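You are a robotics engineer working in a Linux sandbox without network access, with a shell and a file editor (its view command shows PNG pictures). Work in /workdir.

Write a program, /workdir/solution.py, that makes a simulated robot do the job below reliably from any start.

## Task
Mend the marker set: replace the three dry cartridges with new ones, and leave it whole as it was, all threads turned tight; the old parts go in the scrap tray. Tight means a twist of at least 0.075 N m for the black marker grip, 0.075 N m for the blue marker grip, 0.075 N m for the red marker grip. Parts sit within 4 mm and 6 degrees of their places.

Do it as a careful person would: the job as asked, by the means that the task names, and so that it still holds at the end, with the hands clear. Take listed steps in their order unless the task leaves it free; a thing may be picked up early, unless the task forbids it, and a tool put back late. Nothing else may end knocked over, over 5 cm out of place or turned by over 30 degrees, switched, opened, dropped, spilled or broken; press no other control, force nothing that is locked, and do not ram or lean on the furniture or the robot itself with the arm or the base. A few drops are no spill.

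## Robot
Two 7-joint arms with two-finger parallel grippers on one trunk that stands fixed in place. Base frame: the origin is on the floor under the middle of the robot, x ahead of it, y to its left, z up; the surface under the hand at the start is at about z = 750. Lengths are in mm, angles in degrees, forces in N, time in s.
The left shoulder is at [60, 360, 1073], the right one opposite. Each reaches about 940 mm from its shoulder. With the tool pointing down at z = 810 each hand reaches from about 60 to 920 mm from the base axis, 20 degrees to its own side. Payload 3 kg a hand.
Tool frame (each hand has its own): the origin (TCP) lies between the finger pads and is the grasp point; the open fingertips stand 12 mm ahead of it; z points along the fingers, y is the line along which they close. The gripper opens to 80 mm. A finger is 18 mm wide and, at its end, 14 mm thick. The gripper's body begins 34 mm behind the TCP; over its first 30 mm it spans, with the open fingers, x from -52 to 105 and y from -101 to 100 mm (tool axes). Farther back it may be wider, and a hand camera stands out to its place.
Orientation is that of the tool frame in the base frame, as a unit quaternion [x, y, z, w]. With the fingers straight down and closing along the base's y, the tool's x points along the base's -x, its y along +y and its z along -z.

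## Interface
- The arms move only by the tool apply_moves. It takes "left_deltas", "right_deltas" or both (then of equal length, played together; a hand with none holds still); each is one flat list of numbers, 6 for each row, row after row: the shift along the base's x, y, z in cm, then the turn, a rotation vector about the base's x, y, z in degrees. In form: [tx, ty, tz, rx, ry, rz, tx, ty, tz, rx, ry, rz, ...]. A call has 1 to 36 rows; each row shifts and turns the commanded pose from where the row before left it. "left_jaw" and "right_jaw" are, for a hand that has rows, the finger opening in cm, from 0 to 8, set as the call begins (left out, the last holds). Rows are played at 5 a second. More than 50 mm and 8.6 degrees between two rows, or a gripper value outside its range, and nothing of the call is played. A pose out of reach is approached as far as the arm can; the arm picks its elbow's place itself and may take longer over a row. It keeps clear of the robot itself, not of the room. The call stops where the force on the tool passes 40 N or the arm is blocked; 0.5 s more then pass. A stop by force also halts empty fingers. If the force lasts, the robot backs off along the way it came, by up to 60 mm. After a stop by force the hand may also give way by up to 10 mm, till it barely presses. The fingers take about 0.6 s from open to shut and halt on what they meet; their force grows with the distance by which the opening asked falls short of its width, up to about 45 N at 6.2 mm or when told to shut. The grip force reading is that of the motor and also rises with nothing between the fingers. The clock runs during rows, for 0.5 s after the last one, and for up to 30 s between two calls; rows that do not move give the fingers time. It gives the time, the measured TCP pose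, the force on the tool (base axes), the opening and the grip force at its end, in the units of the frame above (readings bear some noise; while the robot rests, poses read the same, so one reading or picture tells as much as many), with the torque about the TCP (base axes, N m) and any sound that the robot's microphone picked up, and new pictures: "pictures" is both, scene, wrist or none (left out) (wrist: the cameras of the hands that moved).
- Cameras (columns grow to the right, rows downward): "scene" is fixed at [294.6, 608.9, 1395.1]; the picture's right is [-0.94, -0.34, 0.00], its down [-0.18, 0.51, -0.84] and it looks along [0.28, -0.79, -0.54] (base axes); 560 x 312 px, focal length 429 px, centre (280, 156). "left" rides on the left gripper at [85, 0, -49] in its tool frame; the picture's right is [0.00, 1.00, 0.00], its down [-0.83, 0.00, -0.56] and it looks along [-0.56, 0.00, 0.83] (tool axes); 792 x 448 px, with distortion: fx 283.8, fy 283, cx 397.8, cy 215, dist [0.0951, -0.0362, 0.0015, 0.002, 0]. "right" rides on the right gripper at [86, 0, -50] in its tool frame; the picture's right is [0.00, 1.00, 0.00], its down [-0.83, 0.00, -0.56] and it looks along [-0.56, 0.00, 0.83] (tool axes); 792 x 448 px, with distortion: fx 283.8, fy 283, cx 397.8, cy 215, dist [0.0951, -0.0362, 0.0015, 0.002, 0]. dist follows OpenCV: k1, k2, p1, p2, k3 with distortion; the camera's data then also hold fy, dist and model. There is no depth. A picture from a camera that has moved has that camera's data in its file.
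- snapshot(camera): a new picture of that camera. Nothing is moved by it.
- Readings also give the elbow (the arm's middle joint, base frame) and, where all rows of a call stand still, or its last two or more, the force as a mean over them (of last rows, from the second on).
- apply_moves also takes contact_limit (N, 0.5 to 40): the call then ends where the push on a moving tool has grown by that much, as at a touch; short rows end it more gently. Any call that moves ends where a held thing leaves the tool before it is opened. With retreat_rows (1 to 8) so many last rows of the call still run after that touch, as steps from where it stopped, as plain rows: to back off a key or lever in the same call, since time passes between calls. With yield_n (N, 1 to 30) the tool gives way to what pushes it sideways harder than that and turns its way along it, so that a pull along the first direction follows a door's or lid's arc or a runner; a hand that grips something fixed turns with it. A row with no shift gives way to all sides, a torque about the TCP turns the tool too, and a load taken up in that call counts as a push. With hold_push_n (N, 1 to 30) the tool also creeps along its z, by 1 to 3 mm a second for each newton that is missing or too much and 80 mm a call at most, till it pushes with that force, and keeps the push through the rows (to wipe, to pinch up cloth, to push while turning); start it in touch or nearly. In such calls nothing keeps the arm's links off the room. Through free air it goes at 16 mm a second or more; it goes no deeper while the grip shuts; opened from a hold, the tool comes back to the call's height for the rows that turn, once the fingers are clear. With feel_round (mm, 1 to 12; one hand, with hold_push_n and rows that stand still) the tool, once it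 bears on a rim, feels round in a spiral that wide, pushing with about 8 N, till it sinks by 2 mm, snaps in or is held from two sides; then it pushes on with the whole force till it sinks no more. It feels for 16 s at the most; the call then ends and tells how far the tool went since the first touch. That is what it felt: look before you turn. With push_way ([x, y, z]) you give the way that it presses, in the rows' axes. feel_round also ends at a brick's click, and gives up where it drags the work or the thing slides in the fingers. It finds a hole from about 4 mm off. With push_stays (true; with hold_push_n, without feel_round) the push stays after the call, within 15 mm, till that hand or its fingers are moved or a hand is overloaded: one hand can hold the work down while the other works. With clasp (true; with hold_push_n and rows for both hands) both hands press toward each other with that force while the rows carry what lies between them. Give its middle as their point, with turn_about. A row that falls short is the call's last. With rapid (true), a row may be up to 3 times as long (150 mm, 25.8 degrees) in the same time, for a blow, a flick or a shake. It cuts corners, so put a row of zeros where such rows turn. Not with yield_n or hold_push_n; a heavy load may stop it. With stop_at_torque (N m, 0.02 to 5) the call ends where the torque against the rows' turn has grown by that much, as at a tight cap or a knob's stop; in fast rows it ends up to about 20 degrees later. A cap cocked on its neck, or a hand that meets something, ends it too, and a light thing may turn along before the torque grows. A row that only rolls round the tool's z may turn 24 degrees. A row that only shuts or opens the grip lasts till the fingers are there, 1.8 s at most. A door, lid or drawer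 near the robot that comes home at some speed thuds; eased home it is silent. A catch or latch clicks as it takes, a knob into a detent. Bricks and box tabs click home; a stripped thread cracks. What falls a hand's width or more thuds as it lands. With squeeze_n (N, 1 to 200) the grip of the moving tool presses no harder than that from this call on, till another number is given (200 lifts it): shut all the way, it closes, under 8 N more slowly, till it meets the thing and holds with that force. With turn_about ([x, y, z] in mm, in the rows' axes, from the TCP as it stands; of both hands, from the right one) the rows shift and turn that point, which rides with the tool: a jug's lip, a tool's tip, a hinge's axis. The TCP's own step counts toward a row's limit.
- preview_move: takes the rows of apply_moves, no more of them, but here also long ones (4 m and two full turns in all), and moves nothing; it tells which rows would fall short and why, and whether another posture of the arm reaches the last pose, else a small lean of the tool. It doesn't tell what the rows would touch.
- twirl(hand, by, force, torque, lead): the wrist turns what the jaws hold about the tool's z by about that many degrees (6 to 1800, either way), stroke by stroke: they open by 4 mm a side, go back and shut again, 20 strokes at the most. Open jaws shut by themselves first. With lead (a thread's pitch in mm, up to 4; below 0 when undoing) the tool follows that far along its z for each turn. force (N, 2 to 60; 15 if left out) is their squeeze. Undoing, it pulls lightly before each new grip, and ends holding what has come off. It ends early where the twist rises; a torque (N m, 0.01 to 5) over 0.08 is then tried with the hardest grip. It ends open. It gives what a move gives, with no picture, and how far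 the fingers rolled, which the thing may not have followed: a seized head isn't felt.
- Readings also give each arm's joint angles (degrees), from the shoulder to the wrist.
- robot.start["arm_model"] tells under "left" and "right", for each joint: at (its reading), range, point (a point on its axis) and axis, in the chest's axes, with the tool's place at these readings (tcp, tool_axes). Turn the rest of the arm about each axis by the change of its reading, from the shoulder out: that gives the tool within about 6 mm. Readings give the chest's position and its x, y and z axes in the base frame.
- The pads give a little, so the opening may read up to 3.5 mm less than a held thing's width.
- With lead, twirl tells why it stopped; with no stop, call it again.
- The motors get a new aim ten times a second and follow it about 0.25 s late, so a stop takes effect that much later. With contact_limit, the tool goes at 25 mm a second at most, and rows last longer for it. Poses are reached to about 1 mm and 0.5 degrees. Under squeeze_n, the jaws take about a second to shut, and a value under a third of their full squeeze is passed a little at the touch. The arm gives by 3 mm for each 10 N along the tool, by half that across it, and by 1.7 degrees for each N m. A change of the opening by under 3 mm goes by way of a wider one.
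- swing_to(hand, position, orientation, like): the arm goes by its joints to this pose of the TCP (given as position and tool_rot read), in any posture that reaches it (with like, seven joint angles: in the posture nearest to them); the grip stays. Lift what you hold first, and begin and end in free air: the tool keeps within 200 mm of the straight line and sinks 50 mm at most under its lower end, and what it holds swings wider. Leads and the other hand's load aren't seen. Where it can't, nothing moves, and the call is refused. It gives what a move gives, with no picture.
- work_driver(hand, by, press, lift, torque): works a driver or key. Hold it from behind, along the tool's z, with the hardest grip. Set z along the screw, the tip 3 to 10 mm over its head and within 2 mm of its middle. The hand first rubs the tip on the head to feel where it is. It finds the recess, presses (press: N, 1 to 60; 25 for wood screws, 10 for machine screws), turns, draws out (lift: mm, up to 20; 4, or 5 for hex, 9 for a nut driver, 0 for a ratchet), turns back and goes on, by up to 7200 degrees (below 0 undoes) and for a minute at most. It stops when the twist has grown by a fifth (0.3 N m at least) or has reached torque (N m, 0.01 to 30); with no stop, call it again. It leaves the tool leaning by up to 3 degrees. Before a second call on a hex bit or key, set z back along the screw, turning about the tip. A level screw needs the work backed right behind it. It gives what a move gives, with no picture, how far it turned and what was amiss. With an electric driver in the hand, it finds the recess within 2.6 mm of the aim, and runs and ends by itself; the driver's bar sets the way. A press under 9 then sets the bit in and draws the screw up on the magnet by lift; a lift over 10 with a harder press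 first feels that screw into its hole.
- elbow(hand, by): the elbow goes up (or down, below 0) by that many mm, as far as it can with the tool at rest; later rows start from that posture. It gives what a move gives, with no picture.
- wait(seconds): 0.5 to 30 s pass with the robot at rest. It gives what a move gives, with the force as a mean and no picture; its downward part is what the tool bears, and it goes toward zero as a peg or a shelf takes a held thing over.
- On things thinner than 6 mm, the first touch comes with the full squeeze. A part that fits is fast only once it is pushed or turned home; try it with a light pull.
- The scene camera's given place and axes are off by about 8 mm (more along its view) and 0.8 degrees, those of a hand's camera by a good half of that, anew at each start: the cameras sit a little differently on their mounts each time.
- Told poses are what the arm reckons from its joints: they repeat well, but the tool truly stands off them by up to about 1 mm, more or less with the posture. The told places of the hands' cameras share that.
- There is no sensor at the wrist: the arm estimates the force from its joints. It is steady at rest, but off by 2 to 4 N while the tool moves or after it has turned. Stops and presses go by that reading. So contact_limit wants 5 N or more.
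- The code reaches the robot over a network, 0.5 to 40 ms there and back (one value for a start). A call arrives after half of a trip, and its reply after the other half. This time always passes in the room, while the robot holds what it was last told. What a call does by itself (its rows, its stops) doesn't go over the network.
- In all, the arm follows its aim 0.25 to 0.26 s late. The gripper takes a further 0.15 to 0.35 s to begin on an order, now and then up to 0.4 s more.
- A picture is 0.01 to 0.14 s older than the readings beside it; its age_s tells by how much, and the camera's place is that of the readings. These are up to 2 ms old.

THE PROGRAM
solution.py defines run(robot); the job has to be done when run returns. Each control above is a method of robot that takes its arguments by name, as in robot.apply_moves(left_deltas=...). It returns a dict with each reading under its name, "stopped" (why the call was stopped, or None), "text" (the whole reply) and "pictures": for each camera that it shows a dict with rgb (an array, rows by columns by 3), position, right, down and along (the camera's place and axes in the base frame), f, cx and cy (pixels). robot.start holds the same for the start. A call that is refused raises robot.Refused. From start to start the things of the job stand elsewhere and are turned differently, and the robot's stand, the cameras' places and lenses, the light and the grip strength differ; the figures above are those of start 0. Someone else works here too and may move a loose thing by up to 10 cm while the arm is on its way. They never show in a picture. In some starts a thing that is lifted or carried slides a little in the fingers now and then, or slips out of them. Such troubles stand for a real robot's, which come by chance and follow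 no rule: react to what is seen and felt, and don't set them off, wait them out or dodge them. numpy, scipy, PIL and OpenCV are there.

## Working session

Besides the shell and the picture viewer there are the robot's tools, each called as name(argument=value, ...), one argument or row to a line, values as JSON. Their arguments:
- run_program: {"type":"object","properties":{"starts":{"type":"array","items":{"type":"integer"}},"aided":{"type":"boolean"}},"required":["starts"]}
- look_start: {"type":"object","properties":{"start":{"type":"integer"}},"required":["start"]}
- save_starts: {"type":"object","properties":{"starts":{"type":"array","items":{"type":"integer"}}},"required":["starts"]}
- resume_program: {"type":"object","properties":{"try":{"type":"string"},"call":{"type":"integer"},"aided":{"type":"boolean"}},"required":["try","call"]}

Start 0 reads:
t: 0.0
left_position: [487.3, 250.3, 1121.3]
left_tool_rot: [-0.001, 1.0, -0.001, 0.0]
left_wrist_force: [0.0, 0.0, 0.0]
left_moment: [0.0, 0.0, 0.0]
left_grip_width: 79.9
left_grip_force: 0.0
left_joint angles: [6.2, -20.7, 7.4, 132.9, 2.9, 67.7, 12.1]
left_elbow: [24.2, 352.8, 1397.0]
right_position: [500.7, -222.6, 1125.2]
right_tool_rot: [0.0, 1.0, 0.0, 0.0]
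right_wrist_force: [0.0, 0.0, 0.0]
right_moment: [0.0, 0.0, 0.0]
right_grip_width: 79.9
right_grip_force: 0.0
right_joint angles: [6.8, -17.2, 9.6, 128.9, 3.1, 68.1, 14.8]
right_elbow: [43.0, -347.9, 1398.8]
chest position: [-0.0, -0.1, 1073.2]
chest axes: [[1.0, -0.0002, 0.0], [0.0002, 1.0, 0.0], [0.0, 0.0, 1.0]]
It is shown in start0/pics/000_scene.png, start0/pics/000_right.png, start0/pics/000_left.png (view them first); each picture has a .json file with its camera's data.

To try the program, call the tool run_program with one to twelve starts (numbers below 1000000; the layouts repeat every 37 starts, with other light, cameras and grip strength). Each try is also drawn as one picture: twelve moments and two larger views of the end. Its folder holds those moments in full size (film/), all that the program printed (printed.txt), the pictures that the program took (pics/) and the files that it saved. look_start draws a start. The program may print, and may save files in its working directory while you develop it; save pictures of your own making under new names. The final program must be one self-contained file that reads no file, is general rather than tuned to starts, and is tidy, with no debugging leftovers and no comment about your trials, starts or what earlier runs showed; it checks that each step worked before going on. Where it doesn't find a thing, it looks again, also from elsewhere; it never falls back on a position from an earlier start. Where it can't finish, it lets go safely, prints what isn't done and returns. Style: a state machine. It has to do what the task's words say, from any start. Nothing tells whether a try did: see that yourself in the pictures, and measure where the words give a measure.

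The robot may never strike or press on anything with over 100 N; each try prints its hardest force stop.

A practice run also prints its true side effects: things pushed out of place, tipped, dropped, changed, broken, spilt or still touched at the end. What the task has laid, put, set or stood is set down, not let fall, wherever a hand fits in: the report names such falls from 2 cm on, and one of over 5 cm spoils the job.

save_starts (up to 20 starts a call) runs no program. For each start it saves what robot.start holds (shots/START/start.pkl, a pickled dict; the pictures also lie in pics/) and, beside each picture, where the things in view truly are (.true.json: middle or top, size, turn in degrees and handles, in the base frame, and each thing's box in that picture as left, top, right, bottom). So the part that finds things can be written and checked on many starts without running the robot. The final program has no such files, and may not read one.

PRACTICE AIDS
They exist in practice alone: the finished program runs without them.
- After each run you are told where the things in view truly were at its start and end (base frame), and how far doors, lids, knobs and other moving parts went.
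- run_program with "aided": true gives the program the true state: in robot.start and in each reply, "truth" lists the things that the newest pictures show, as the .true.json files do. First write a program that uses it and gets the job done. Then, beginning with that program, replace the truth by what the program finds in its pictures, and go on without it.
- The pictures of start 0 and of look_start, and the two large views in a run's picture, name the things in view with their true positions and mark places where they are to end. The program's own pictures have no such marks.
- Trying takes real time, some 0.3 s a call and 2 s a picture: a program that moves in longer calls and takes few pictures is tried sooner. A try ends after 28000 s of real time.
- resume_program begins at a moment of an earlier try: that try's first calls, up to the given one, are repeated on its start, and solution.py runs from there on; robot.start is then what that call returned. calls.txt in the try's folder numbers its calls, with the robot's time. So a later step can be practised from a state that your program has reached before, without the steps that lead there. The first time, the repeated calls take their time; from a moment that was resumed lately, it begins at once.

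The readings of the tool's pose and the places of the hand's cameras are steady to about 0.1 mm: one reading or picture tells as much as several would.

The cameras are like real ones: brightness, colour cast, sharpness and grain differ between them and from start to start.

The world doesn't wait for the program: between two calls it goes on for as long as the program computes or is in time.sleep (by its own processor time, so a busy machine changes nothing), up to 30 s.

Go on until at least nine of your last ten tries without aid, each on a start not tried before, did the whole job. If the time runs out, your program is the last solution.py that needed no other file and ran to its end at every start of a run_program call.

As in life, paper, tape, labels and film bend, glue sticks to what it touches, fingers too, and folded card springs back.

```bash
cd /workdir; ls -laR . | head -50; nproc; free -g; python3 --version; pip list 2>/dev/null | head -50
```

```text
.:
total 16
drwxr-xr-x  4 agent agent 4096 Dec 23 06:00 .
drwxr-xr-x 22 root  root  4096 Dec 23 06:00 ..
drwxr-xr-x  2 agent agent 4096 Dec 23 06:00 pics
drwxr-xr-x  3 agent agent 4096 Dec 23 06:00 start0

./pics:
total 8
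drwxr-xr-x 2 agent agent 4096 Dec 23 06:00 .
drwxr-xr-x 4 agent agent 4096 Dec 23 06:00 ..

./start0:
total 12
drwxr-xr-x 3 agent agent 4096 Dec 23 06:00 .
drwxr-xr-x 4 agent agent 4096 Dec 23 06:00 ..
drwxr-xr-x 2 agent agent 4096 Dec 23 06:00 pics

./start0/pics:
total 1164
drwxr-xr-x 2 agent agent   4096 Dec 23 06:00 .
drwxr-xr-x 3 agent agent   4096 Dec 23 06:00 ..
-rw-r--r-- 1 agent agent    270 Jan  1  1970 000_left.json
-rw-r--r-- 1 agent agent 410889 Jan  1  1970 000_left.png
-rw-r--r-- 1 agent agent    271 Jan  1  1970 000_right.json
-rw-r--r-- 1 agent agent 460163 Jan  1  1970 000_right.png
-rw-r--r-- 1 agent agent    196 Jan  1  1970 000_scene.json
-rw-r--r-- 1 agent agent 291443 Jan  1  1970 000_scene.png
2
               total        used        free      shared  buff/cache   available
Mem:               3           0           3           0           0           3
Swap:              0           0           0
Python 3.13.15
```

View /workdir/start0/pics/000_scene.png

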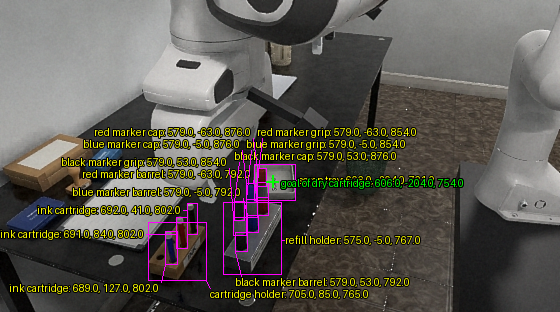

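View /workdir/start0/pics/000_right.png

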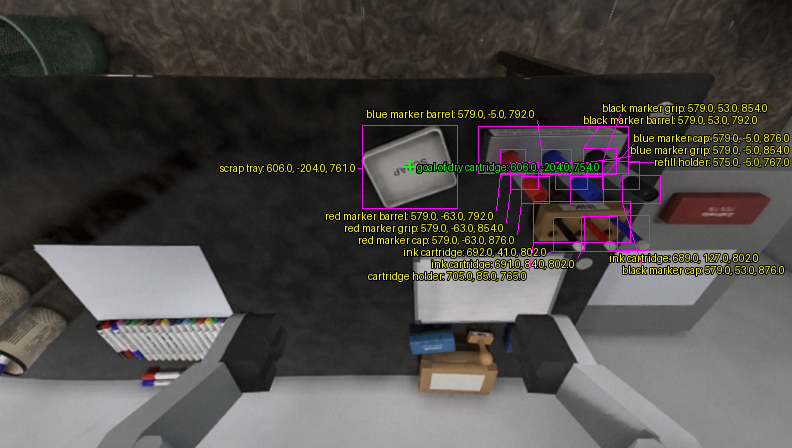

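View /workdir/start0/pics/000_left.png

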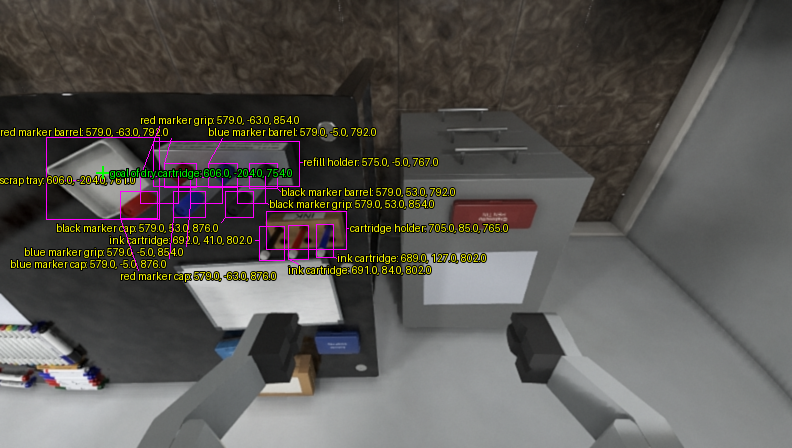

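save_starts(
  starts=[0,1,2,3,4,5,6,7,8,9,10,11,12,13,14,15,16,17,18,19],
)

```text
shots/0: start.pkl, pics/000_scene.true.json, pics/000_right.true.json, pics/000_left.true.json
shots/1: start.pkl, pics/000_scene.true.json, pics/000_right.true.json, pics/000_left.true.json
shots/2: start.pkl, pics/000_scene.true.json, pics/000_right.true.json, pics/000_left.true.json
shots/3: start.pkl, pics/000_scene.true.json, pics/000_right.true.json, pics/000_left.true.json
shots/4: start.pkl, pics/000_scene.true.json, pics/000_right.true.json, pics/000_left.true.json
shots/5: start.pkl, pics/000_scene.true.json, pics/000_right.true.json, pics/000_left.true.json
shots/6: start.pkl, pics/000_scene.true.json, pics/000_right.true.json, pics/000_left.true.json
shots/7: start.pkl, pics/000_scene.true.json, pics/000_right.true.json, pics/000_left.true.json
shots/8: start.pkl, pics/000_scene.true.json, pics/000_right.true.json, pics/000_left.true.json
shots/9: start.pkl, pics/000_scene.true.json, pics/000_right.true.json, pics/000_left.true.json
shots/10: start.pkl, pics/000_scene.true.json, pics/000_right.true.json, pics/000_left.true.json
shots/11: start.pkl, pics/000_scene.true.json, pics/000_right.true.json, pics/000_left.true.json
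shots/12: start.pkl, pics/000_scene.true.json, pics/000_right.true.json, pics/000_left.true.json
shots/13: start.pkl, pics/000_scene.true.json, pics/000_right.true.json, pics/000_left.true.json
shots/14: start.pkl, pics/000_scene.true.json, pics/000_right.true.json, pics/000_left.true.json
shots/15: start.pkl, pics/000_scene.true.json, pics/000_right.true.json, pics/000_left.true.json
shots/16: start.pkl, pics/000_scene.true.json, pics/000_right.true.json, pics/000_left.true.json
shots/17: start.pkl, pics/000_scene.true.json, pics/000_right.true.json, pics/000_left.true.json
shots/18: start.pkl, pics/000_scene.true.json, pics/000_right.true.json, pics/000_left.true.json
shots/19: start.pkl, pics/000_scene.true.json, pics/000_right.true.json, pics/000_left.true.json
```

```bash
cd /workdir; ls -R shots/0; for f in shots/0/pics/*.true.json; do echo $f; cat $f; echo; done; python3 -c "
import pickle
d=pickle.load(open('shots/0/start.pkl','rb'))
for k,v in d.items():
    if k=='pictures':
        for c,p in v.items():
            print(c,{a:(b if a!='rgb' else b.shape) for a,b in p.items()})
    else: print(k,repr(v))
"
```

```text
shots/0:
pics
start.pkl

shots/0/pics:
000_left.json
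000_left.png
000_left.true.json
000_right.json
000_right.png
000_right.true.json
000_scene.json
000_scene.png
000_scene.true.json
shots/0/pics/000_left.true.json
{"time_s": 0.0, "things": [{"name": "black marker barrel", "centre": [579.0, 53.0, 792.0], "size": [20.0, 24.0, 74.0], "yaw": -90.0, "tilt": 0, "foot_top_z": [755.0, 829.0], "box": [249, 163, 277, 188]}, {"name": "ink cartridge", "centre": [692.0, 41.0, 802.0], "size": [12.0, 12.0, 95.0], "yaw": -88.0, "tilt": 0, "foot_top_z": [755.0, 850.0], "box": [259, 226, 284, 260]}, {"name": "blue marker barrel", "centre": [579.0, -5.0, 792.0], "size": [20.0, 24.0, 74.0], "yaw": -90.0, "tilt": 0, "foot_top_z": [755.0, 829.0], "box": [208, 163, 237, 187]}, {"name": "ink cartridge", "centre": [689.0, 127.0, 802.0], "size": [12.0, 12.0, 95.0], "yaw": -88.0, "tilt": 0, "foot_top_z": [755.0, 850.0], "box": [316, 224, 333, 257]}, {"name": "red marker barrel", "centre": [579.0, -63.0, 792.0], "size": [20.0, 24.0, 74.0], "yaw": -90.0, "tilt": 0, "foot_top_z": [755.0, 829.0], "box": [164, 163, 196, 187]}, {"name": "ink cartridge", "centre": [691.0, 84.0, 802.0], "size": [12.0, 12.0, 95.0], "yaw": -88.0, "tilt": 0, "foot_top_z": [755.0, 850.0], "box": [288, 225, 308, 259]}, {"name": "black marker grip", "centre": [579.0, 53.0, 854.0], "size": [22.0, 22.0, 61.0], "yaw": -90.0, "tilt": 0, "foot_top_z": [823.0, 884.0], "box": [237, 176, 265, 203]}, {"name": "black marker cap", "centre": [579.0, 53.0, 876.0], "size": [18.0, 18.0, 34.0], "yaw": -90.0, "tilt": 0, "foot_top_z": [860.0, 893.0], "box": [225, 191, 253, 217]}, {"name": "blue marker grip", "centre": [579.0, -5.0, 854.0], "size": [22.0, 22.0, 61.0], "yaw": -90.0, "tilt": 0, "foot_top_z": [823.0, 884.0], "box": [190, 177, 222, 203]}, {"name": "blue marker cap", "centre": [579.0,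 -5.0, 876.0], "size": [18.0, 18.0, 34.0], "yaw": -90.0, "tilt": 0, "foot_top_z": [860.0, 893.0], "box": [173, 191, 205, 217]}, {"name": "red marker grip", "centre": [579.0, -63.0, 854.0], "size": [22.0, 22.0, 61.0], "yaw": -90.0, "tilt": 0, "foot_top_z": [823.0, 884.0], "box": [140, 176, 178, 203]}, {"name": "red marker cap", "centre": [579.0, -63.0, 876.0], "size": [18.0, 18.0, 34.0], "yaw": -90.0, "tilt": 0, "foot_top_z": [860.0, 893.0], "box": [120, 191, 157, 218]}, {"name": "scrap tray", "top": [606.0, -204.0, 754.0], "size": [119.0, 94.0], "yaw": -68.0}, {"name": "scrap tray", "centre": [606.0, -204.0, 761.0], "size": [125.0, 100.0, 22.0], "yaw": -68.0, "tilt": 0, "foot_top_z": [750.0, 772.0], "box": [46, 137, 159, 219]}, {"name": "refill holder", "centre": [575.0, -5.0, 767.0], "size": [180.0, 56.0, 34.0], "yaw": -90.0, "tilt": 0, "foot_top_z": [750.0, 784.0], "box": [153, 141, 299, 186]}, {"name": "cartridge holder", "centre": [705.0, 85.0, 765.0], "size": [124.0, 60.0, 30.0], "yaw": -88.0, "tilt": 0, "foot_top_z": [750.0, 780.0], "box": [266, 211, 346, 249]}]}
shots/0/pics/000_right.true.json
{"time_s": 0.0, "things": [{"name": "black marker barrel", "centre": [579.0, 53.0, 792.0], "size": [20.0, 24.0, 74.0], "yaw": -90.0, "tilt": 0, "foot_top_z": [755.0, 829.0], "box": [583, 148, 616, 174]}, {"name": "ink cartridge", "centre": [692.0, 41.0, 802.0], "size": [12.0, 12.0, 95.0], "yaw": -88.0, "tilt": 0, "foot_top_z": [755.0, 850.0], "box": [553, 217, 584, 251]}, {"name": "blue marker barrel", "centre": [579.0, -5.0, 792.0], "size": [20.0, 24.0, 74.0], "yaw": -90.0, "tilt": 0, "foot_top_z": [755.0, 829.0], "box": [541, 149, 571, 174]}, {"name": "ink cartridge", "centre": [689.0, 127.0, 802.0], "size": [12.0, 12.0, 95.0], "yaw": -88.0, "tilt": 0, "foot_top_z": [755.0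, 850.0], "box": [609, 215, 649, 250]}, {"name": "red marker barrel", "centre": [579.0, -63.0, 792.0], "size": [20.0, 24.0, 74.0], "yaw": -90.0, "tilt": 0, "foot_top_z": [755.0, 829.0], "box": [500, 149, 525, 174]}, {"name": "ink cartridge", "centre": [691.0, 84.0, 802.0], "size": [12.0, 12.0, 95.0], "yaw": -88.0, "tilt": 0, "foot_top_z": [755.0, 850.0], "box": [581, 216, 617, 251]}, {"name": "black marker grip", "centre": [579.0, 53.0, 854.0], "size": [22.0, 22.0, 61.0], "yaw": -90.0, "tilt": 0, "foot_top_z": [823.0, 884.0], "box": [602, 161, 639, 189]}, {"name": "black marker cap", "centre": [579.0, 53.0, 876.0], "size": [18.0, 18.0, 34.0], "yaw": -90.0, "tilt": 0, "foot_top_z": [860.0, 893.0], "box": [622, 175, 660, 203]}, {"name": "blue marker grip", "centre": [579.0, -5.0, 854.0], "size": [22.0, 22.0, 61.0], "yaw": -90.0, "tilt": 0, "foot_top_z": [823.0, 884.0], "box": [555, 162, 587, 189]}, {"name": "blue marker cap", "centre": [579.0, -5.0, 876.0], "size": [18.0, 18.0, 34.0], "yaw": -90.0, "tilt": 0, "foot_top_z": [860.0, 893.0], "box": [570, 176, 603, 203]}, {"name": "red marker grip", "centre": [579.0, -63.0, 854.0], "size": [22.0, 22.0, 61.0], "yaw": -90.0, "tilt": 0, "foot_top_z": [823.0, 884.0], "box": [510, 162, 538, 189]}, {"name": "red marker cap", "centre": [579.0, -63.0, 876.0], "size": [18.0, 18.0, 34.0], "yaw": -90.0, "tilt": 0, "foot_top_z": [860.0, 893.0], "box": [521, 176, 549, 203]}, {"name": "scrap tray", "top": [606.0, -204.0, 754.0], "size": [119.0, 94.0], "yaw": -68.0}, {"name": "scrap tray", "centre": [606.0, -204.0, 761.0], "size": [125.0, 100.0, 22.0], "yaw": -68.0, "tilt": 0, "foot_top_z": [750.0, 772.0], "box": [362, 125, 457, 208]}, {"name": "refill holder", "centre": [575.0, -5.0, 767.0], "size": [180.0, 56.0, 34.0], "yaw": -90.0, "tilt":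 0, "foot_top_z": [750.0, 784.0], "box": [478, 126, 628, 173]}, {"name": "cartridge holder", "centre": [705.0, 85.0, 765.0], "size": [124.0, 60.0, 30.0], "yaw": -88.0, "tilt": 0, "foot_top_z": [750.0, 780.0], "box": [533, 201, 630, 242]}]}
shots/0/pics/000_scene.true.json
{"time_s": 0.0, "things": [{"name": "black marker barrel", "centre": [579.0, 53.0, 792.0], "size": [20.0, 24.0, 74.0], "yaw": -90.0, "tilt": 0, "foot_top_z": [755.0, 829.0], "box": [235, 232, 247, 251]}, {"name": "ink cartridge", "centre": [692.0, 41.0, 802.0], "size": [12.0, 12.0, 95.0], "yaw": -88.0, "tilt": 0, "foot_top_z": [755.0, 850.0], "box": [187, 203, 197, 234]}, {"name": "blue marker barrel", "centre": [579.0, -5.0, 792.0], "size": [20.0, 24.0, 74.0], "yaw": -90.0, "tilt": 0, "foot_top_z": [755.0, 829.0], "box": [247, 215, 258, 232]}, {"name": "ink cartridge", "centre": [689.0, 127.0, 802.0], "size": [12.0, 12.0, 95.0], "yaw": -88.0, "tilt": 0, "foot_top_z": [755.0, 850.0], "box": [165, 231, 177, 264]}, {"name": "red marker barrel", "centre": [579.0, -63.0, 792.0], "size": [20.0, 24.0, 74.0], "yaw": -90.0, "tilt": 0, "foot_top_z": [755.0, 829.0], "box": [257, 197, 268, 215]}, {"name": "ink cartridge", "centre": [691.0, 84.0, 802.0], "size": [12.0, 12.0, 95.0], "yaw": -88.0, "tilt": 0, "foot_top_z": [755.0, 850.0], "box": [176, 217, 187, 248]}, {"name": "black marker grip", "centre": [579.0, 53.0, 854.0], "size": [22.0, 22.0, 61.0], "yaw": -90.0, "tilt": 0, "foot_top_z": [823.0, 884.0], "box": [233, 217, 246, 235]}, {"name": "black marker cap", "centre": [579.0, 53.0, 876.0], "size": [18.0, 18.0, 34.0], "yaw": -90.0, "tilt": 0, "foot_top_z": [860.0, 893.0], "box": [234, 201, 244, 220]}, {"name": "blue marker grip", "centre": [579.0, -5.0, 854.0], "size": [22.0, 22.0, 61.0], "yaw": -90.0, "tilt":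 0, "foot_top_z": [823.0, 884.0], "box": [246, 199, 257, 217]}, {"name": "blue marker cap", "centre": [579.0, -5.0, 876.0], "size": [18.0, 18.0, 34.0], "yaw": -90.0, "tilt": 0, "foot_top_z": [860.0, 893.0], "box": [246, 183, 256, 202]}, {"name": "red marker grip", "centre": [579.0, -63.0, 854.0], "size": [22.0, 22.0, 61.0], "yaw": -90.0, "tilt": 0, "foot_top_z": [823.0, 884.0], "box": [257, 182, 268, 200]}, {"name": "red marker cap", "centre": [579.0, -63.0, 876.0], "size": [18.0, 18.0, 34.0], "yaw": -90.0, "tilt": 0, "foot_top_z": [860.0, 893.0], "box": [257, 168, 266, 186]}, {"name": "scrap tray", "top": [606.0, -204.0, 754.0], "size": [119.0, 94.0], "yaw": -68.0}, {"name": "scrap tray", "centre": [606.0, -204.0, 761.0], "size": [125.0, 100.0, 22.0], "yaw": -68.0, "tilt": 0, "foot_top_z": [750.0, 772.0], "box": [254, 164, 295, 200]}, {"name": "refill holder", "centre": [575.0, -5.0, 767.0], "size": [180.0, 56.0, 34.0], "yaw": -90.0, "tilt": 0, "foot_top_z": [750.0, 784.0], "box": [223, 202, 281, 274]}, {"name": "cartridge holder", "centre": [705.0, 85.0, 765.0], "size": [124.0, 60.0, 30.0], "yaw": -88.0, "tilt": 0, "foot_top_z": [750.0, 780.0], "box": [148, 222, 206, 280]}]}
stopped None
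text 't: 0.0\nleft_position: [487.3, 250.3, 1121.3]\nleft_tool_rot: [-0.001, 1.0, -0.001, 0.0]\nleft_wrist_force: [0.0, 0.0, 0.0]\nleft_moment: [0.0, 0.0, 0.0]\nleft_grip_width: 79.9\nleft_grip_force: 0.0\nleft_joint angles: [6.2, -20.7, 7.4, 132.9, 2.9, 67.7, 12.1]\nleft_elbow: [24.2, 352.8, 1397.0]\nright_position: [500.7, -222.6, 1125.2]\nright_tool_rot: [0.0, 1.0, 0.0, 0.0]\nright_wrist_force: [0.0, 0.0, 0.0]\nright_moment: [0.0, 0.0, 0.0]\nright_grip_width: 79.9\nright_grip_force: 0.0\nright_joint angles: [6.8, -17.2, 9.6, 128.9, 3.1, 68.1, 14.8]\nright_elbow: [43.0, -347.9, 1398.8]\nchest position: [-0.0, -0.1, 1073.2]\nchest axes: [[1.0, -0.0002, 0.0], [0.0002, 1.0, 0.0], [0.0, 0.0, 1.0]]'
t 0.0
left_position [487.3, 250.3, 1121.3]
left_tool_rot [-0.001, 1.0, -0.001, 0.0]
left_wrist_force [0.0, 0.0, 0.0]
left_moment [0.0, 0.0, 0.0]
left_grip_width 79.9
left_grip_force 0.0
left_joint angles [6.2, -20.7, 7.4, 132.9, 2.9, 67.7, 12.1]
left_elbow [24.2, 352.8, 1397.0]
right_position [500.7, -222.6, 1125.2]
right_tool_rot [0.0, 1.0, 0.0, 0.0]
right_wrist_force [0.0, 0.0, 0.0]
right_moment [0.0, 0.0, 0.0]
right_grip_width 79.9
right_grip_force 0.0
right_joint angles [6.8, -17.2, 9.6, 128.9, 3.1, 68.1, 14.8]
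right_elbow [43.0, -347.9, 1398.8]
chest position [-0.0, -0.1, 1073.2]
chest axes [[1.0, -0.0002, 0.0], [0.0002, 1.0, 0.0], [0.0, 0.0, 1.0]]
scene {'position': array([ 294.6,  608.9, 1395.1]), 'right': array([-0.9412, -0.338 ,  0.    ]), 'down': array([-0.1833,  0.5105, -0.8401]), 'along': array([ 0.2839, -0.7907, -0.5424]), 'f': 428.6, 'cx': 280.0, 'cy': 156.0, 'age_s': 0.024, 'rgb': (312, 560, 3)}
right {'position': array([ 413.8, -222.1, 1174.6]), 'right': array([ 4.e-04,  1.e+00, -9.e-04]), 'down': array([8.271e-01, 2.000e-04, 5.621e-01]), 'along': array([ 0.5621, -0.001 , -0.8271]), 'f': 283.8, 'cx': 397.8, 'cy': 215.0, 'fy': 283.0, 'dist': array([ 0.0951, -0.0362,  0.0015,  0.002 ,  0.    ]), 'model': 'radial', 'age_s': 0.031, 'rgb': (448, 792, 3)}
left {'position': array([ 402.4,  249.7, 1170.4]), 'right': array([-0.0014,  1.    , -0.0019]), 'down': array([0.8265, 0.0022, 0.563 ]), 'along': array([ 5.630e-01, -8.000e-04, -8.265e-01]), 'f': 283.8, 'cx': 397.8, 'cy': 215.0, 'fy': 283.0, 'dist': array([ 0.0951, -0.0362,  0.0015,  0.002 ,  0.    ]), 'model': 'radial', 'age_s': 0.045, 'rgb': (448, 792, 3)}
arm_model {'left': {'at': [6.16, -20.75, 7.39, 132.85, 2.87, 67.71, 12.05], 'range': [[-164.0, 164.0], [-99.0, 99.0], [-164.0, 164.0], [6.0, 174.0], [-164.0, 164.0], [-33.0, 179.0], [-209.0, 119.0]], 'point': [[60.0, 360.0, 0.0], [60.0, 360.0, 0.0], [-51.3, 372.0, 295.5], [23.6, 353.3, 324.5], [401.0, 268.9, 255.4], [401.0, 268.9, 255.4], [487.1, 250.5, 148.5]], 'axis': [[0.0, 0.0, -1.0], [0.1072, 0.9942, 0.0], [0.3522, -0.038, -0.9352], [0.2259, 0.9731, 0.0455], [-0.9054, 0.1925, 0.3785], [0.2076, 0.9782, -0.0009], [-0.0008, 0.001, 1.0]], 'slides': [False, False, False, False, False, False, False], 'tcp': [487.2, 250.4, 48.5], 'tool_axes': [[-1.0, -0.0012, -0.0008],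 [-0.0012, 1.0, -0.001], [0.0008, -0.001, -1.0]]}, 'right': {'at': [6.76, -17.21, 9.62, 128.91, 3.06, 68.11, 14.84], 'range': [[-164.0, 164.0], [-99.0, 99.0], [-164.0, 164.0], [6.0, 174.0], [-164.0, 164.0], [-33.0, 179.0], [-209.0, 119.0]], 'point': [[60.0, -360.0, 0.0], [60.0, -360.0, 0.0], [-32.8, -371.0, 301.9], [42.7, -348.2, 325.9], [415.7, -245.0, 259.1], [415.7, -245.0, 259.1], [500.8, -222.5, 152.1]], 'axis': [[0.0, 0.0, 1.0], [-0.1177, 0.9931, 0.0], [-0.2938, -0.0348, 0.9552], [-0.2745, 0.9603, -0.0494], [0.897, 0.2372, -0.3731], [-0.2557, 0.9668, 0.0], [-0.0003, 0.0, -1.0]], 'slides': [False, False, False, False, False, False, False], 'tcp': [500.7, -222.5, 52.1], 'tool_axes': [[-1.0, 0.0004, 0.0003], [0.0004, 1.0, 0.0], [-0.0003, 0.0, -1.0]]}}
```

save_starts(
  starts=[20,21,22,23,24,25,26],
)

```text
shots/20: start.pkl, pics/000_scene.true.json, pics/000_right.true.json, pics/000_left.true.json
shots/21: start.pkl, pics/000_scene.true.json, pics/000_right.true.json, pics/000_left.true.json
shots/22: start.pkl, pics/000_scene.true.json, pics/000_right.true.json, pics/000_left.true.json
shots/23: start.pkl, pics/000_scene.true.json, pics/000_right.true.json, pics/000_left.true.json
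shots/24: start.pkl, pics/000_scene.true.json, pics/000_right.true.json, pics/000_left.true.json
shots/25: start.pkl, pics/000_scene.true.json, pics/000_right.true.json, pics/000_left.true.json
shots/26: start.pkl, pics/000_scene.true.json, pics/000_right.true.json, pics/000_left.true.json
```

```bash
cd /workdir; cat > tab.py <<'E'
import json,glob,pickle,sys
for s in range(0,40):
    try: d=pickle.load(open(f'shots/{s}/start.pkl','rb'))
    except: continue
    T={}
    for c in ['left','right','scene']:
        for t in json.load(open(f'shots/{s}/pics/000_{c}.true.json'))['things']:
            if 'centre' in t: T[(t['name'],tuple(t['centre']))]=t
    print('== ',s,d['left_position'],d['right_position'],d['chest position'],d['pictures']['scene']['position'],d['pictures']['left']['f'],d['pictures']['left']['rgb'].shape)
    for k in sorted(T):
        t=T[k]
        if 'blue' in k[0] and 'barrel' not in k[0]: continue
        if 'black' in k[0] and 'barrel' not in k[0]: continue
        print('   ',k[0],t['centre'],t['size'],t['yaw'],t['foot_top_z'])
E
python3 tab.py | head -150
```

```text
==  0 [487.3, 250.3, 1121.3] [500.7, -222.6, 1125.2] [-0.0, -0.1, 1073.2] [ 294.6  608.9 1395.1] 283.8 (448, 792, 3)
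    black marker barrel [579.0, 53.0, 792.0] [20.0, 24.0, 74.0] -90.0 [755.0, 829.0]
    blue marker barrel [579.0, -5.0, 792.0] [20.0, 24.0, 74.0] -90.0 [755.0, 829.0]
    cartridge holder [705.0, 85.0, 765.0] [124.0, 60.0, 30.0] -88.0 [750.0, 780.0]
    ink cartridge [689.0, 127.0, 802.0] [12.0, 12.0, 95.0] -88.0 [755.0, 850.0]
    ink cartridge [691.0, 84.0, 802.0] [12.0, 12.0, 95.0] -88.0 [755.0, 850.0]
    ink cartridge [692.0, 41.0, 802.0] [12.0, 12.0, 95.0] -88.0 [755.0, 850.0]
    red marker barrel [579.0, -63.0, 792.0] [20.0, 24.0, 74.0] -90.0 [755.0, 829.0]
    red marker cap [579.0, -63.0, 876.0] [18.0, 18.0, 34.0] -90.0 [860.0, 893.0]
    red marker grip [579.0, -63.0, 854.0] [22.0, 22.0, 61.0] -90.0 [823.0, 884.0]
    refill holder [575.0, -5.0, 767.0] [180.0, 56.0, 34.0] -90.0 [750.0, 784.0]
    scrap tray [606.0, -204.0, 761.0] [125.0, 100.0, 22.0] -68.0 [750.0, 772.0]
==  1 [515.3, 252.7, 1093.9] [499.6, -145.4, 1141.3] [-0.0, 0.0, 1073.2] [1012.8 -551.7 1318. ] 283.8 (448, 792, 3)
    black marker barrel [729.0, 103.0, 792.0] [20.0, 24.0, 74.0] -90.0 [755.0, 829.0]
    blue marker barrel [729.0, 45.0, 792.0] [20.0, 24.0, 74.0] -90.0 [755.0, 829.0]
    ink cartridge [803.0, 63.0, 802.0] [12.0, 12.0, 95.0] -104.0 [755.0, 850.0]
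    ink cartridge [813.0, 104.0, 802.0] [12.0, 12.0, 95.0] -104.0 [755.0, 850.0]
    ink cartridge [823.0, 146.0, 802.0] [12.0, 12.0, 95.0] -104.0 [755.0, 850.0]
    red marker barrel [729.0, -13.0, 792.0] [20.0, 24.0, 74.0] -90.0 [755.0, 829.0]
    red marker cap [729.0, -13.0, 876.0] [18.0, 18.0, 34.0] -90.0 [860.0, 893.0]
    red marker grip [729.0, -13.0, 854.0] [22.0, 22.0, 61.0] -90.0 [823.0, 884.0]
    refill holder [725.0, 45.0, 767.0] [180.0, 56.0, 34.0] -90.0 [750.0, 784.0]
==  2 [574.5, 145.9, 1134.2] [526.0, -318.0, 1077.0] [0.1, 0.1, 1073.1] [1084.6 -592.9 1848.1] 283.8 (448, 792, 3)
    black marker barrel [679.0, 3.0, 792.0] [20.0, 24.0, 74.0] -90.0 [755.0, 829.0]
    blue marker barrel [679.0, -55.0, 792.0] [20.0, 24.0, 74.0] -90.0 [755.0, 829.0]
    cartridge holder [782.0, 41.0, 765.0] [124.0, 60.0, 30.0] -120.0 [750.0, 780.0]
    ink cartridge [748.0, 11.0, 802.0] [12.0, 12.0, 95.0] -120.0 [755.0, 850.0]
    ink cartridge [769.0, 48.0, 802.0] [12.0, 12.0, 95.0] -120.0 [755.0, 850.0]
    ink cartridge [791.0, 85.0, 802.0] [12.0, 12.0, 95.0] -120.0 [755.0, 850.0]
    red marker barrel [679.0, -113.0, 792.0] [20.0, 24.0, 74.0] -90.0 [755.0, 829.0]
    red marker cap [679.0, -113.0, 876.0] [18.0, 18.0, 34.0] -90.0 [860.0, 893.0]
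    red marker grip [679.0, -113.0, 854.0] [22.0, 22.0, 61.0] -90.0 [823.0, 884.0]
    refill holder [675.0, -55.0, 767.0] [180.0, 56.0, 34.0] -90.0 [750.0, 784.0]
    scrap tray [802.0, -209.0, 761.0] [125.0, 100.0, 22.0] -90.0 [750.0, 772.0]
==  3 [526.4, 177.7, 1139.5] [619.6, -284.4, 1091.4] [-0.1, 0.2, 1072.9] [ 881.4 -472.5 1546.8] 283.8 (448, 792, 3)
    black marker barrel [679.0, 3.0, 792.0] [20.0, 24.0, 74.0] -90.0 [755.0, 829.0]
    blue marker barrel [679.0, -55.0, 792.0] [20.0, 24.0, 74.0] -90.0 [755.0, 829.0]
    ink cartridge [789.0, -9.0, 802.0] [12.0, 12.0, 95.0] -97.0 [755.0, 850.0]
    ink cartridge [795.0, 34.0, 802.0] [12.0, 12.0, 95.0] -97.0 [755.0, 850.0]
    ink cartridge [800.0, 77.0, 802.0] [12.0, 12.0, 95.0] -97.0 [755.0, 850.0]
    red marker barrel [679.0, -113.0, 792.0] [20.0, 24.0, 74.0] -90.0 [755.0, 829.0]
    red marker cap [679.0, -113.0, 876.0] [18.0, 18.0, 34.0] -90.0 [860.0, 893.0]
    red marker grip [679.0, -113.0, 854.0] [22.0, 22.0, 61.0] -90.0 [823.0, 884.0]
    refill holder [675.0, -55.0, 767.0] [180.0, 56.0, 34.0] -90.0 [750.0, 784.0]
    scrap tray [685.0, -248.0, 761.0] [125.0, 100.0, 22.0] -92.0 [750.0, 772.0]
==  4 [502.6, 178.3, 1108.9] [546.1, -254.0, 1135.6] [0.1, 0.0, 1072.8] [1018.7  294.6 1393.5] 283.8 (448, 792, 3)
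    black marker barrel [579.0, 53.0, 792.0] [20.0, 24.0, 74.0] -90.0 [755.0, 829.0]
    blue marker barrel [579.0, -5.0, 792.0] [20.0, 24.0, 74.0] -90.0 [755.0, 829.0]
    cartridge holder [713.0, 48.0, 765.0] [124.0, 60.0, 30.0] -101.0 [750.0, 780.0]
    ink cartridge [691.0, 8.0, 802.0] [12.0, 12.0, 95.0] -101.0 [755.0, 850.0]
    ink cartridge [700.0, 51.0, 802.0] [12.0, 12.0, 95.0] -101.0 [755.0, 850.0]
    ink cartridge [708.0, 93.0, 802.0] [12.0, 12.0, 95.0] -101.0 [755.0, 850.0]
    red marker barrel [579.0, -63.0, 792.0] [20.0, 24.0, 74.0] -90.0 [755.0, 829.0]
    red marker cap [579.0, -63.0, 876.0] [18.0, 18.0, 34.0] -90.0 [860.0, 893.0]
    red marker grip [579.0, -63.0, 854.0] [22.0, 22.0, 61.0] -90.0 [823.0, 884.0]
    refill holder [575.0, -5.0, 767.0] [180.0, 56.0, 34.0] -90.0 [750.0, 784.0]
    scrap tray [610.0, -178.0, 761.0] [125.0, 100.0, 22.0] -89.0 [750.0, 772.0]
==  5 [608.2, 192.6, 1066.3] [587.5, -282.7, 1087.8] [-0.1, -0.1, 1073.0] [1087.6 -540.7 1302.6] 283.8 (448, 792, 3)
    black marker barrel [679.0, 3.0, 792.0] [20.0, 24.0, 74.0] -90.0 [755.0, 829.0]
    blue marker barrel [679.0, -55.0, 792.0] [20.0, 24.0, 74.0] -90.0 [755.0, 829.0]
    cartridge holder [798.0, 50.0, 765.0] [124.0, 60.0, 30.0] -69.0 [750.0, 780.0]
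    ink cartridge [770.0, 85.0, 802.0] [12.0, 12.0, 95.0] -69.0 [755.0, 850.0]
    ink cartridge [785.0, 45.0, 802.0] [12.0, 12.0, 95.0] -69.0 [755.0, 850.0]
    ink cartridge [800.0, 5.0, 802.0] [12.0, 12.0, 95.0] -69.0 [755.0, 850.0]
    red marker barrel [679.0, -113.0, 792.0] [20.0, 24.0, 74.0] -90.0 [755.0, 829.0]
    red marker cap [679.0, -113.0, 876.0] [18.0, 18.0, 34.0] -90.0 [860.0, 893.0]
    red marker grip [679.0, -113.0, 854.0] [22.0, 22.0, 61.0] -90.0 [823.0, 884.0]
    refill holder [675.0, -55.0, 767.0] [180.0, 56.0, 34.0] -90.0 [750.0, 784.0]
    scrap tray [690.0, -232.0, 761.0] [125.0, 100.0, 22.0] -93.0 [750.0, 772.0]
==  6 [595.8, 213.6, 1125.3] [573.8, -300.5, 1096.1] [-0.1, -0.0, 1073.0] [ 914.8 -494.2 1589.1] 283.8 (448, 792, 3)
    black marker barrel [729.0, -47.0, 792.0] [20.0, 24.0, 74.0] -90.0 [755.0, 829.0]
    blue marker barrel [729.0, -105.0, 792.0] [20.0, 24.0, 74.0] -90.0 [755.0, 829.0]
    ink cartridge [805.0, -40.0, 802.0] [12.0, 12.0, 95.0] -107.0 [755.0, 850.0]
    ink cartridge [818.0, 1.0, 802.0] [12.0, 12.0, 95.0] -107.0 [755.0, 850.0]
    ink cartridge [830.0, 42.0, 802.0] [12.0, 12.0, 95.0] -107.0 [755.0, 850.0]
    red marker barrel [729.0, -163.0, 792.0] [20.0, 24.0, 74.0] -90.0 [755.0, 829.0]
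    red marker cap [729.0, -163.0, 876.0] [18.0, 18.0, 34.0] -90.0 [860.0, 893.0]
    red marker grip [729.0, -163.0, 854.0] [22.0, 22.0, 61.0] -90.0 [823.0, 884.0]
    refill holder [725.0, -105.0, 767.0] [180.0, 56.0, 34.0] -90.0 [750.0, 784.0]
    scrap tray [845.0, -238.0, 761.0] [125.0, 100.0, 22.0] -96.0 [750.0, 772.0]
==  7 [474.8, 239.1, 1114.5] [481.4, -184.5, 1136.8] [0.1, -0.1, 1072.9] [ 498.6 -570.4 1381.2] 283.8 (448, 792, 3)
    black marker barrel [629.0, 103.0, 792.0] [20.0, 24.0, 74.0] -90.0 [755.0, 829.0]
    blue marker barrel [629.0, 45.0, 792.0] [20.0, 24.0, 74.0] -90.0 [755.0, 829.0]
    ink cartridge [721.0, 174.0, 802.0] [12.0, 12.0, 95.0] -85.0 [755.0, 850.0]
    ink cartridge [725.0, 131.0, 802.0] [12.0, 12.0, 95.0] -85.0 [755.0, 850.0]
    ink cartridge [728.0, 88.0, 802.0] [12.0, 12.0, 95.0] -85.0 [755.0, 850.0]
    red marker barrel [629.0, -13.0, 792.0] [20.0, 24.0, 74.0] -90.0 [755.0, 829.0]
    red marker cap [629.0, -13.0, 876.0] [18.0, 18.0, 34.0] -90.0 [860.0, 893.0]
    red marker grip [629.0, -13.0, 854.0] [22.0, 22.0, 61.0] -90.0 [823.0, 884.0]
    refill holder [625.0, 45.0, 767.0] [180.0, 56.0, 34.0] -90.0 [750.0, 784.0]
==  8 [507.4, 207.1, 1124.7] [544.2, -126.4, 1069.0] [0.1, 0.0, 1073.1] [ 190.4 -511.1 1310.2] 283.8 (448, 792, 3)
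    black marker barrel [679.0, 103.0, 792.0] [20.0, 24.0, 74.0] -90.0 [755.0, 829.0]
    blue marker barrel [679.0, 45.0, 792.0] [20.0, 24.0, 74.0] -90.0 [755.0, 829.0]
    ink cartridge [761.0, 150.0, 802.0] [12.0, 12.0, 95.0] -67.0 [755.0, 850.0]
    ink cartridge [778.0, 110.0, 802.0] [12.0, 12.0, 95.0] -67.0 [755.0, 850.0]
    ink cartridge [795.0, 71.0, 802.0] [12.0, 12.0, 95.0] -67.0 [755.0, 850.0]
    red marker barrel [679.0, -13.0, 792.0] [20.0, 24.0, 74.0] -90.0 [755.0, 829.0]
    red marker cap [679.0, -13.0, 876.0] [18.0, 18.0, 34.0] -90.0 [860.0, 893.0]
    red marker grip [679.0, -13.0, 854.0] [22.0, 22.0, 61.0] -90.0 [823.0, 884.0]
    refill holder [675.0, 45.0, 767.0] [180.0, 56.0, 34.0] -90.0 [750.0, 784.0]
    scrap tray [791.0, -107.0, 761.0] [125.0, 100.0, 22.0] -109.0 [750.0, 772.0]
==  9 [560.3, 202.6, 1100.4] [515.1, -232.2, 1057.8] [0.1, -0.1, 1073.1] [1167.7  328.  1412.5] 283.8 (448, 792, 3)
    black marker barrel [729.0, 53.0, 792.0] [20.0, 24.0, 74.0] -90.0 [755.0, 829.0]
    blue marker barrel [729.0, -5.0, 792.0] [20.0, 24.0, 74.0] -90.0 [755.0, 829.0]
    ink cartridge [797.0, 100.0, 802.0] [12.0, 12.0, 95.0] -56.0 [755.0, 850.0]
    ink cartridge [821.0, 64.0, 802.0] [12.0, 12.0, 95.0] -56.0 [755.0, 850.0]
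    ink cartridge [845.0, 28.0, 802.0] [12.0, 12.0, 95.0] -56.0 [755.0, 850.0]
    red marker barrel [729.0, -63.0, 792.0] [20.0, 24.0, 74.0] -90.0 [755.0, 829.0]
    red marker cap [729.0, -63.0, 876.0] [18.0, 18.0, 34.0] -90.0 [860.0, 893.0]
    red marker grip [729.0, -63.0, 854.0] [22.0, 22.0, 61.0] -90.0 [823.0, 884.0]
    refill holder [725.0, -5.0, 767.0] [180.0, 56.0, 34.0] -90.0 [750.0, 784.0]
    scrap tray [782.0, -173.0, 761.0] [125.0, 100.0, 22.0] -90.0 [750.0, 772.0]
==  10 [538.8, 213.0, 1106.5] [466.8, -252.9, 1127.3] [-0.1, 0.1, 1072.9] [ 692.9 -484.9 1583.3] 283.8 (448, 792, 3)
    black marker barrel [679.0, -47.0, 792.0] [20.0, 24.0, 74.0] -90.0 [755.0, 829.0]
    blue marker barrel [679.0, -105.0, 792.0] [20.0, 24.0, 74.0] -90.0 [755.0, 829.0]
    ink cartridge [743.0, -41.0, 802.0] [12.0, 12.0, 95.0] -93.0 [755.0, 850.0]
    ink cartridge [745.0, 2.0, 802.0] [12.0, 12.0, 95.0] -93.0 [755.0, 850.0]
    ink cartridge [747.0, 45.0, 802.0] [12.0, 12.0, 95.0] -93.0 [755.0, 850.0]
    red marker barrel [679.0, -163.0, 792.0] [20.0, 24.0, 74.0] -90.0 [755.0, 829.0]
    red marker cap [679.0, -163.0, 876.0] [18.0, 18.0, 34.0] -90.0 [860.0, 893.0]
    red marker grip [679.0, -163.0, 854.0] [22.0, 22.0, 61.0] -90.0 [823.0, 884.0]
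    refill holder [675.0, -105.0, 767.0] [180.0, 56.0, 34.0] -90.0 [750.0, 784.0]
==  11 [535.7, 295.6, 1112.4] [515.7, -150.9, 1128.5] [0.1, -0.0, 1073.1] [1136.4  409.  1501.6] 283.8 (448, 792, 3)
    black marker barrel [729.0, 103.0, 792.0] [20.0, 24.0, 74.0] -90.0 [755.0, 829.0]
    blue marker barrel [729.0, 45.0, 792.0] [20.0, 24.0, 74.0] -90.0 [755.0, 829.0]
    ink cartridge [795.0, 170.0, 802.0] [12.0, 12.0, 95.0] -89.0 [755.0, 850.0]
    ink cartridge [796.0, 84.0, 802.0] [12.0, 12.0, 95.0] -89.0 [755.0, 850.0]
    ink cartridge [796.0, 127.0, 802.0] [12.0, 12.0, 95.0] -89.0 [755.0, 850.0]
    red marker barrel [729.0, -13.0, 792.0] [20.0, 24.0, 74.0] -90.0 [755.0, 829.0]
    red marker cap [729.0, -13.0, 876.0] [18.0, 18.0, 34.0] -90.0 [860.0, 893.0]
    red marker grip [729.0, -13.0, 854.0] [22.0, 22.0, 61.0] -90.0 [823.0, 884.0]
==  12 [566.0, 153.7, 1105.6] [550.2, -285.8, 1093.0] [0.0, -0.1, 1072.9] [1178.4  299.7 1350.9] 283.8 (448, 792, 3)
    black marker barrel [729.0, 3.0, 792.0] [20.0, 24.0, 74.0] -90.0 [755.0, 829.0]
    blue marker barrel [729.0, -55.0, 792.0] [20.0, 24.0, 74.0] -90.0 [755.0, 829.0]
    ink cartridge [836.0, 78.0, 802.0] [12.0, 12.0, 95.0] -69.0 [755.0, 850.0]
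    ink cartridge [851.0, 38.0, 802.0] [12.0, 12.0, 95.0] -69.0 [755.0, 850.0]
    ink cartridge [866.0, -2.0, 802.0] [12.0, 12.0, 95.0] -69.0 [755.0, 850.0]
    red marker barrel [729.0, -113.0, 792.0] [20.0, 24.0, 74.0] -90.0 [755.0, 829.0]
    red marker cap [729.0, -113.0, 876.0] [18.0, 18.0, 34.0] -90.0 [860.0, 893.0]
    red marker grip [729.0, -113.0, 854.0] [22.0, 22.0, 61.0] -90.0 [823.0, 884.0]
    refill holder [725.0, -55.0, 767.0] [180.0, 56.0, 34.0] -90.0 [750.0, 784.0]
    scrap tray [726.0, -230.0, 761.0] [125.0, 100.0, 22.0] -91.0 [750.0, 772.0]
==  13 [651.1, 239.8, 1075.1] [555.8, -231.6, 1102.5] [0.1, 0.0, 1072.8] [ 261.5 -619.5 1397.7] 283.8 (448, 792, 3)
    black marker barrel [579.0, 53.0, 792.0] [20.0, 24.0, 74.0] -90.0 [755.0, 829.0]
    blue marker barrel [579.0, -5.0, 792.0] [20.0, 24.0, 74.0] -90.0 [755.0, 829.0]
    cartridge holder [665.0, 52.0, 765.0] [124.0, 60.0, 30.0] -83.0 [750.0, 780.0]
    ink cartridge [646.0, 93.0, 802.0] [12.0, 12.0, 95.0] -83.0 [755.0, 850.0]
    ink cartridge [651.0, 50.0, 802.0] [12.0, 12.0, 95.0] -83.0 [755.0, 850.0]
    ink cartridge [656.0, 7.0, 802.0] [12.0, 12.0, 95.0] -83.0 [755.0, 850.0]
    red marker barrel [579.0, -63.0, 792.0] [20.0, 24.0, 74.0] -90.0 [755.0, 829.0]Traceback (most recent call last):
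  File "/workdir/tab.py", line 14, in <module>
    print('   ',k[0],t['centre'],t['size'],t['yaw'],t['foot_top_z'])
    ~~~~~^^^^^^^^^^^^^^^^^^^^^^^^^^^^^^^^^^^^^^^^^^^^^^^^^^^^^^^^^^^
BrokenPipeError: [Errno 32] Broken pipe
```

```bash
cd /workdir; mkdir -p v; cat > mont.py <<'E'
import sys,cv2,numpy as np,pickle
def load(s): return pickle.load(open(f'shots/{s}/start.pkl','rb'))
d=load(0)
for c in ['left','right','scene']:
    im=d['pictures'][c]['rgb'][:,:,::-1]
    cv2.imwrite(f'v/raw0_{c}.png',im)
a=d['pictures']['left']['rgb'][110:290,30:370,::-1]
b=d['pictures']['right']['rgb'][110:290,350:690,::-1]
cv2.imwrite('v/z0.png',cv2.resize(np.vstack([a,b]),None,fx=3.5,fy=3.5,interpolation=cv2.INTER_CUBIC))
a=d['pictures']['scene']['rgb'][150:300,130:320,::-1]
cv2.imwrite('v/z0s.png',cv2.resize(a,None,fx=6,fy=6,interpolation=cv2.INTER_CUBIC))
E
python3 mont.py
```

```text
(no output)
```

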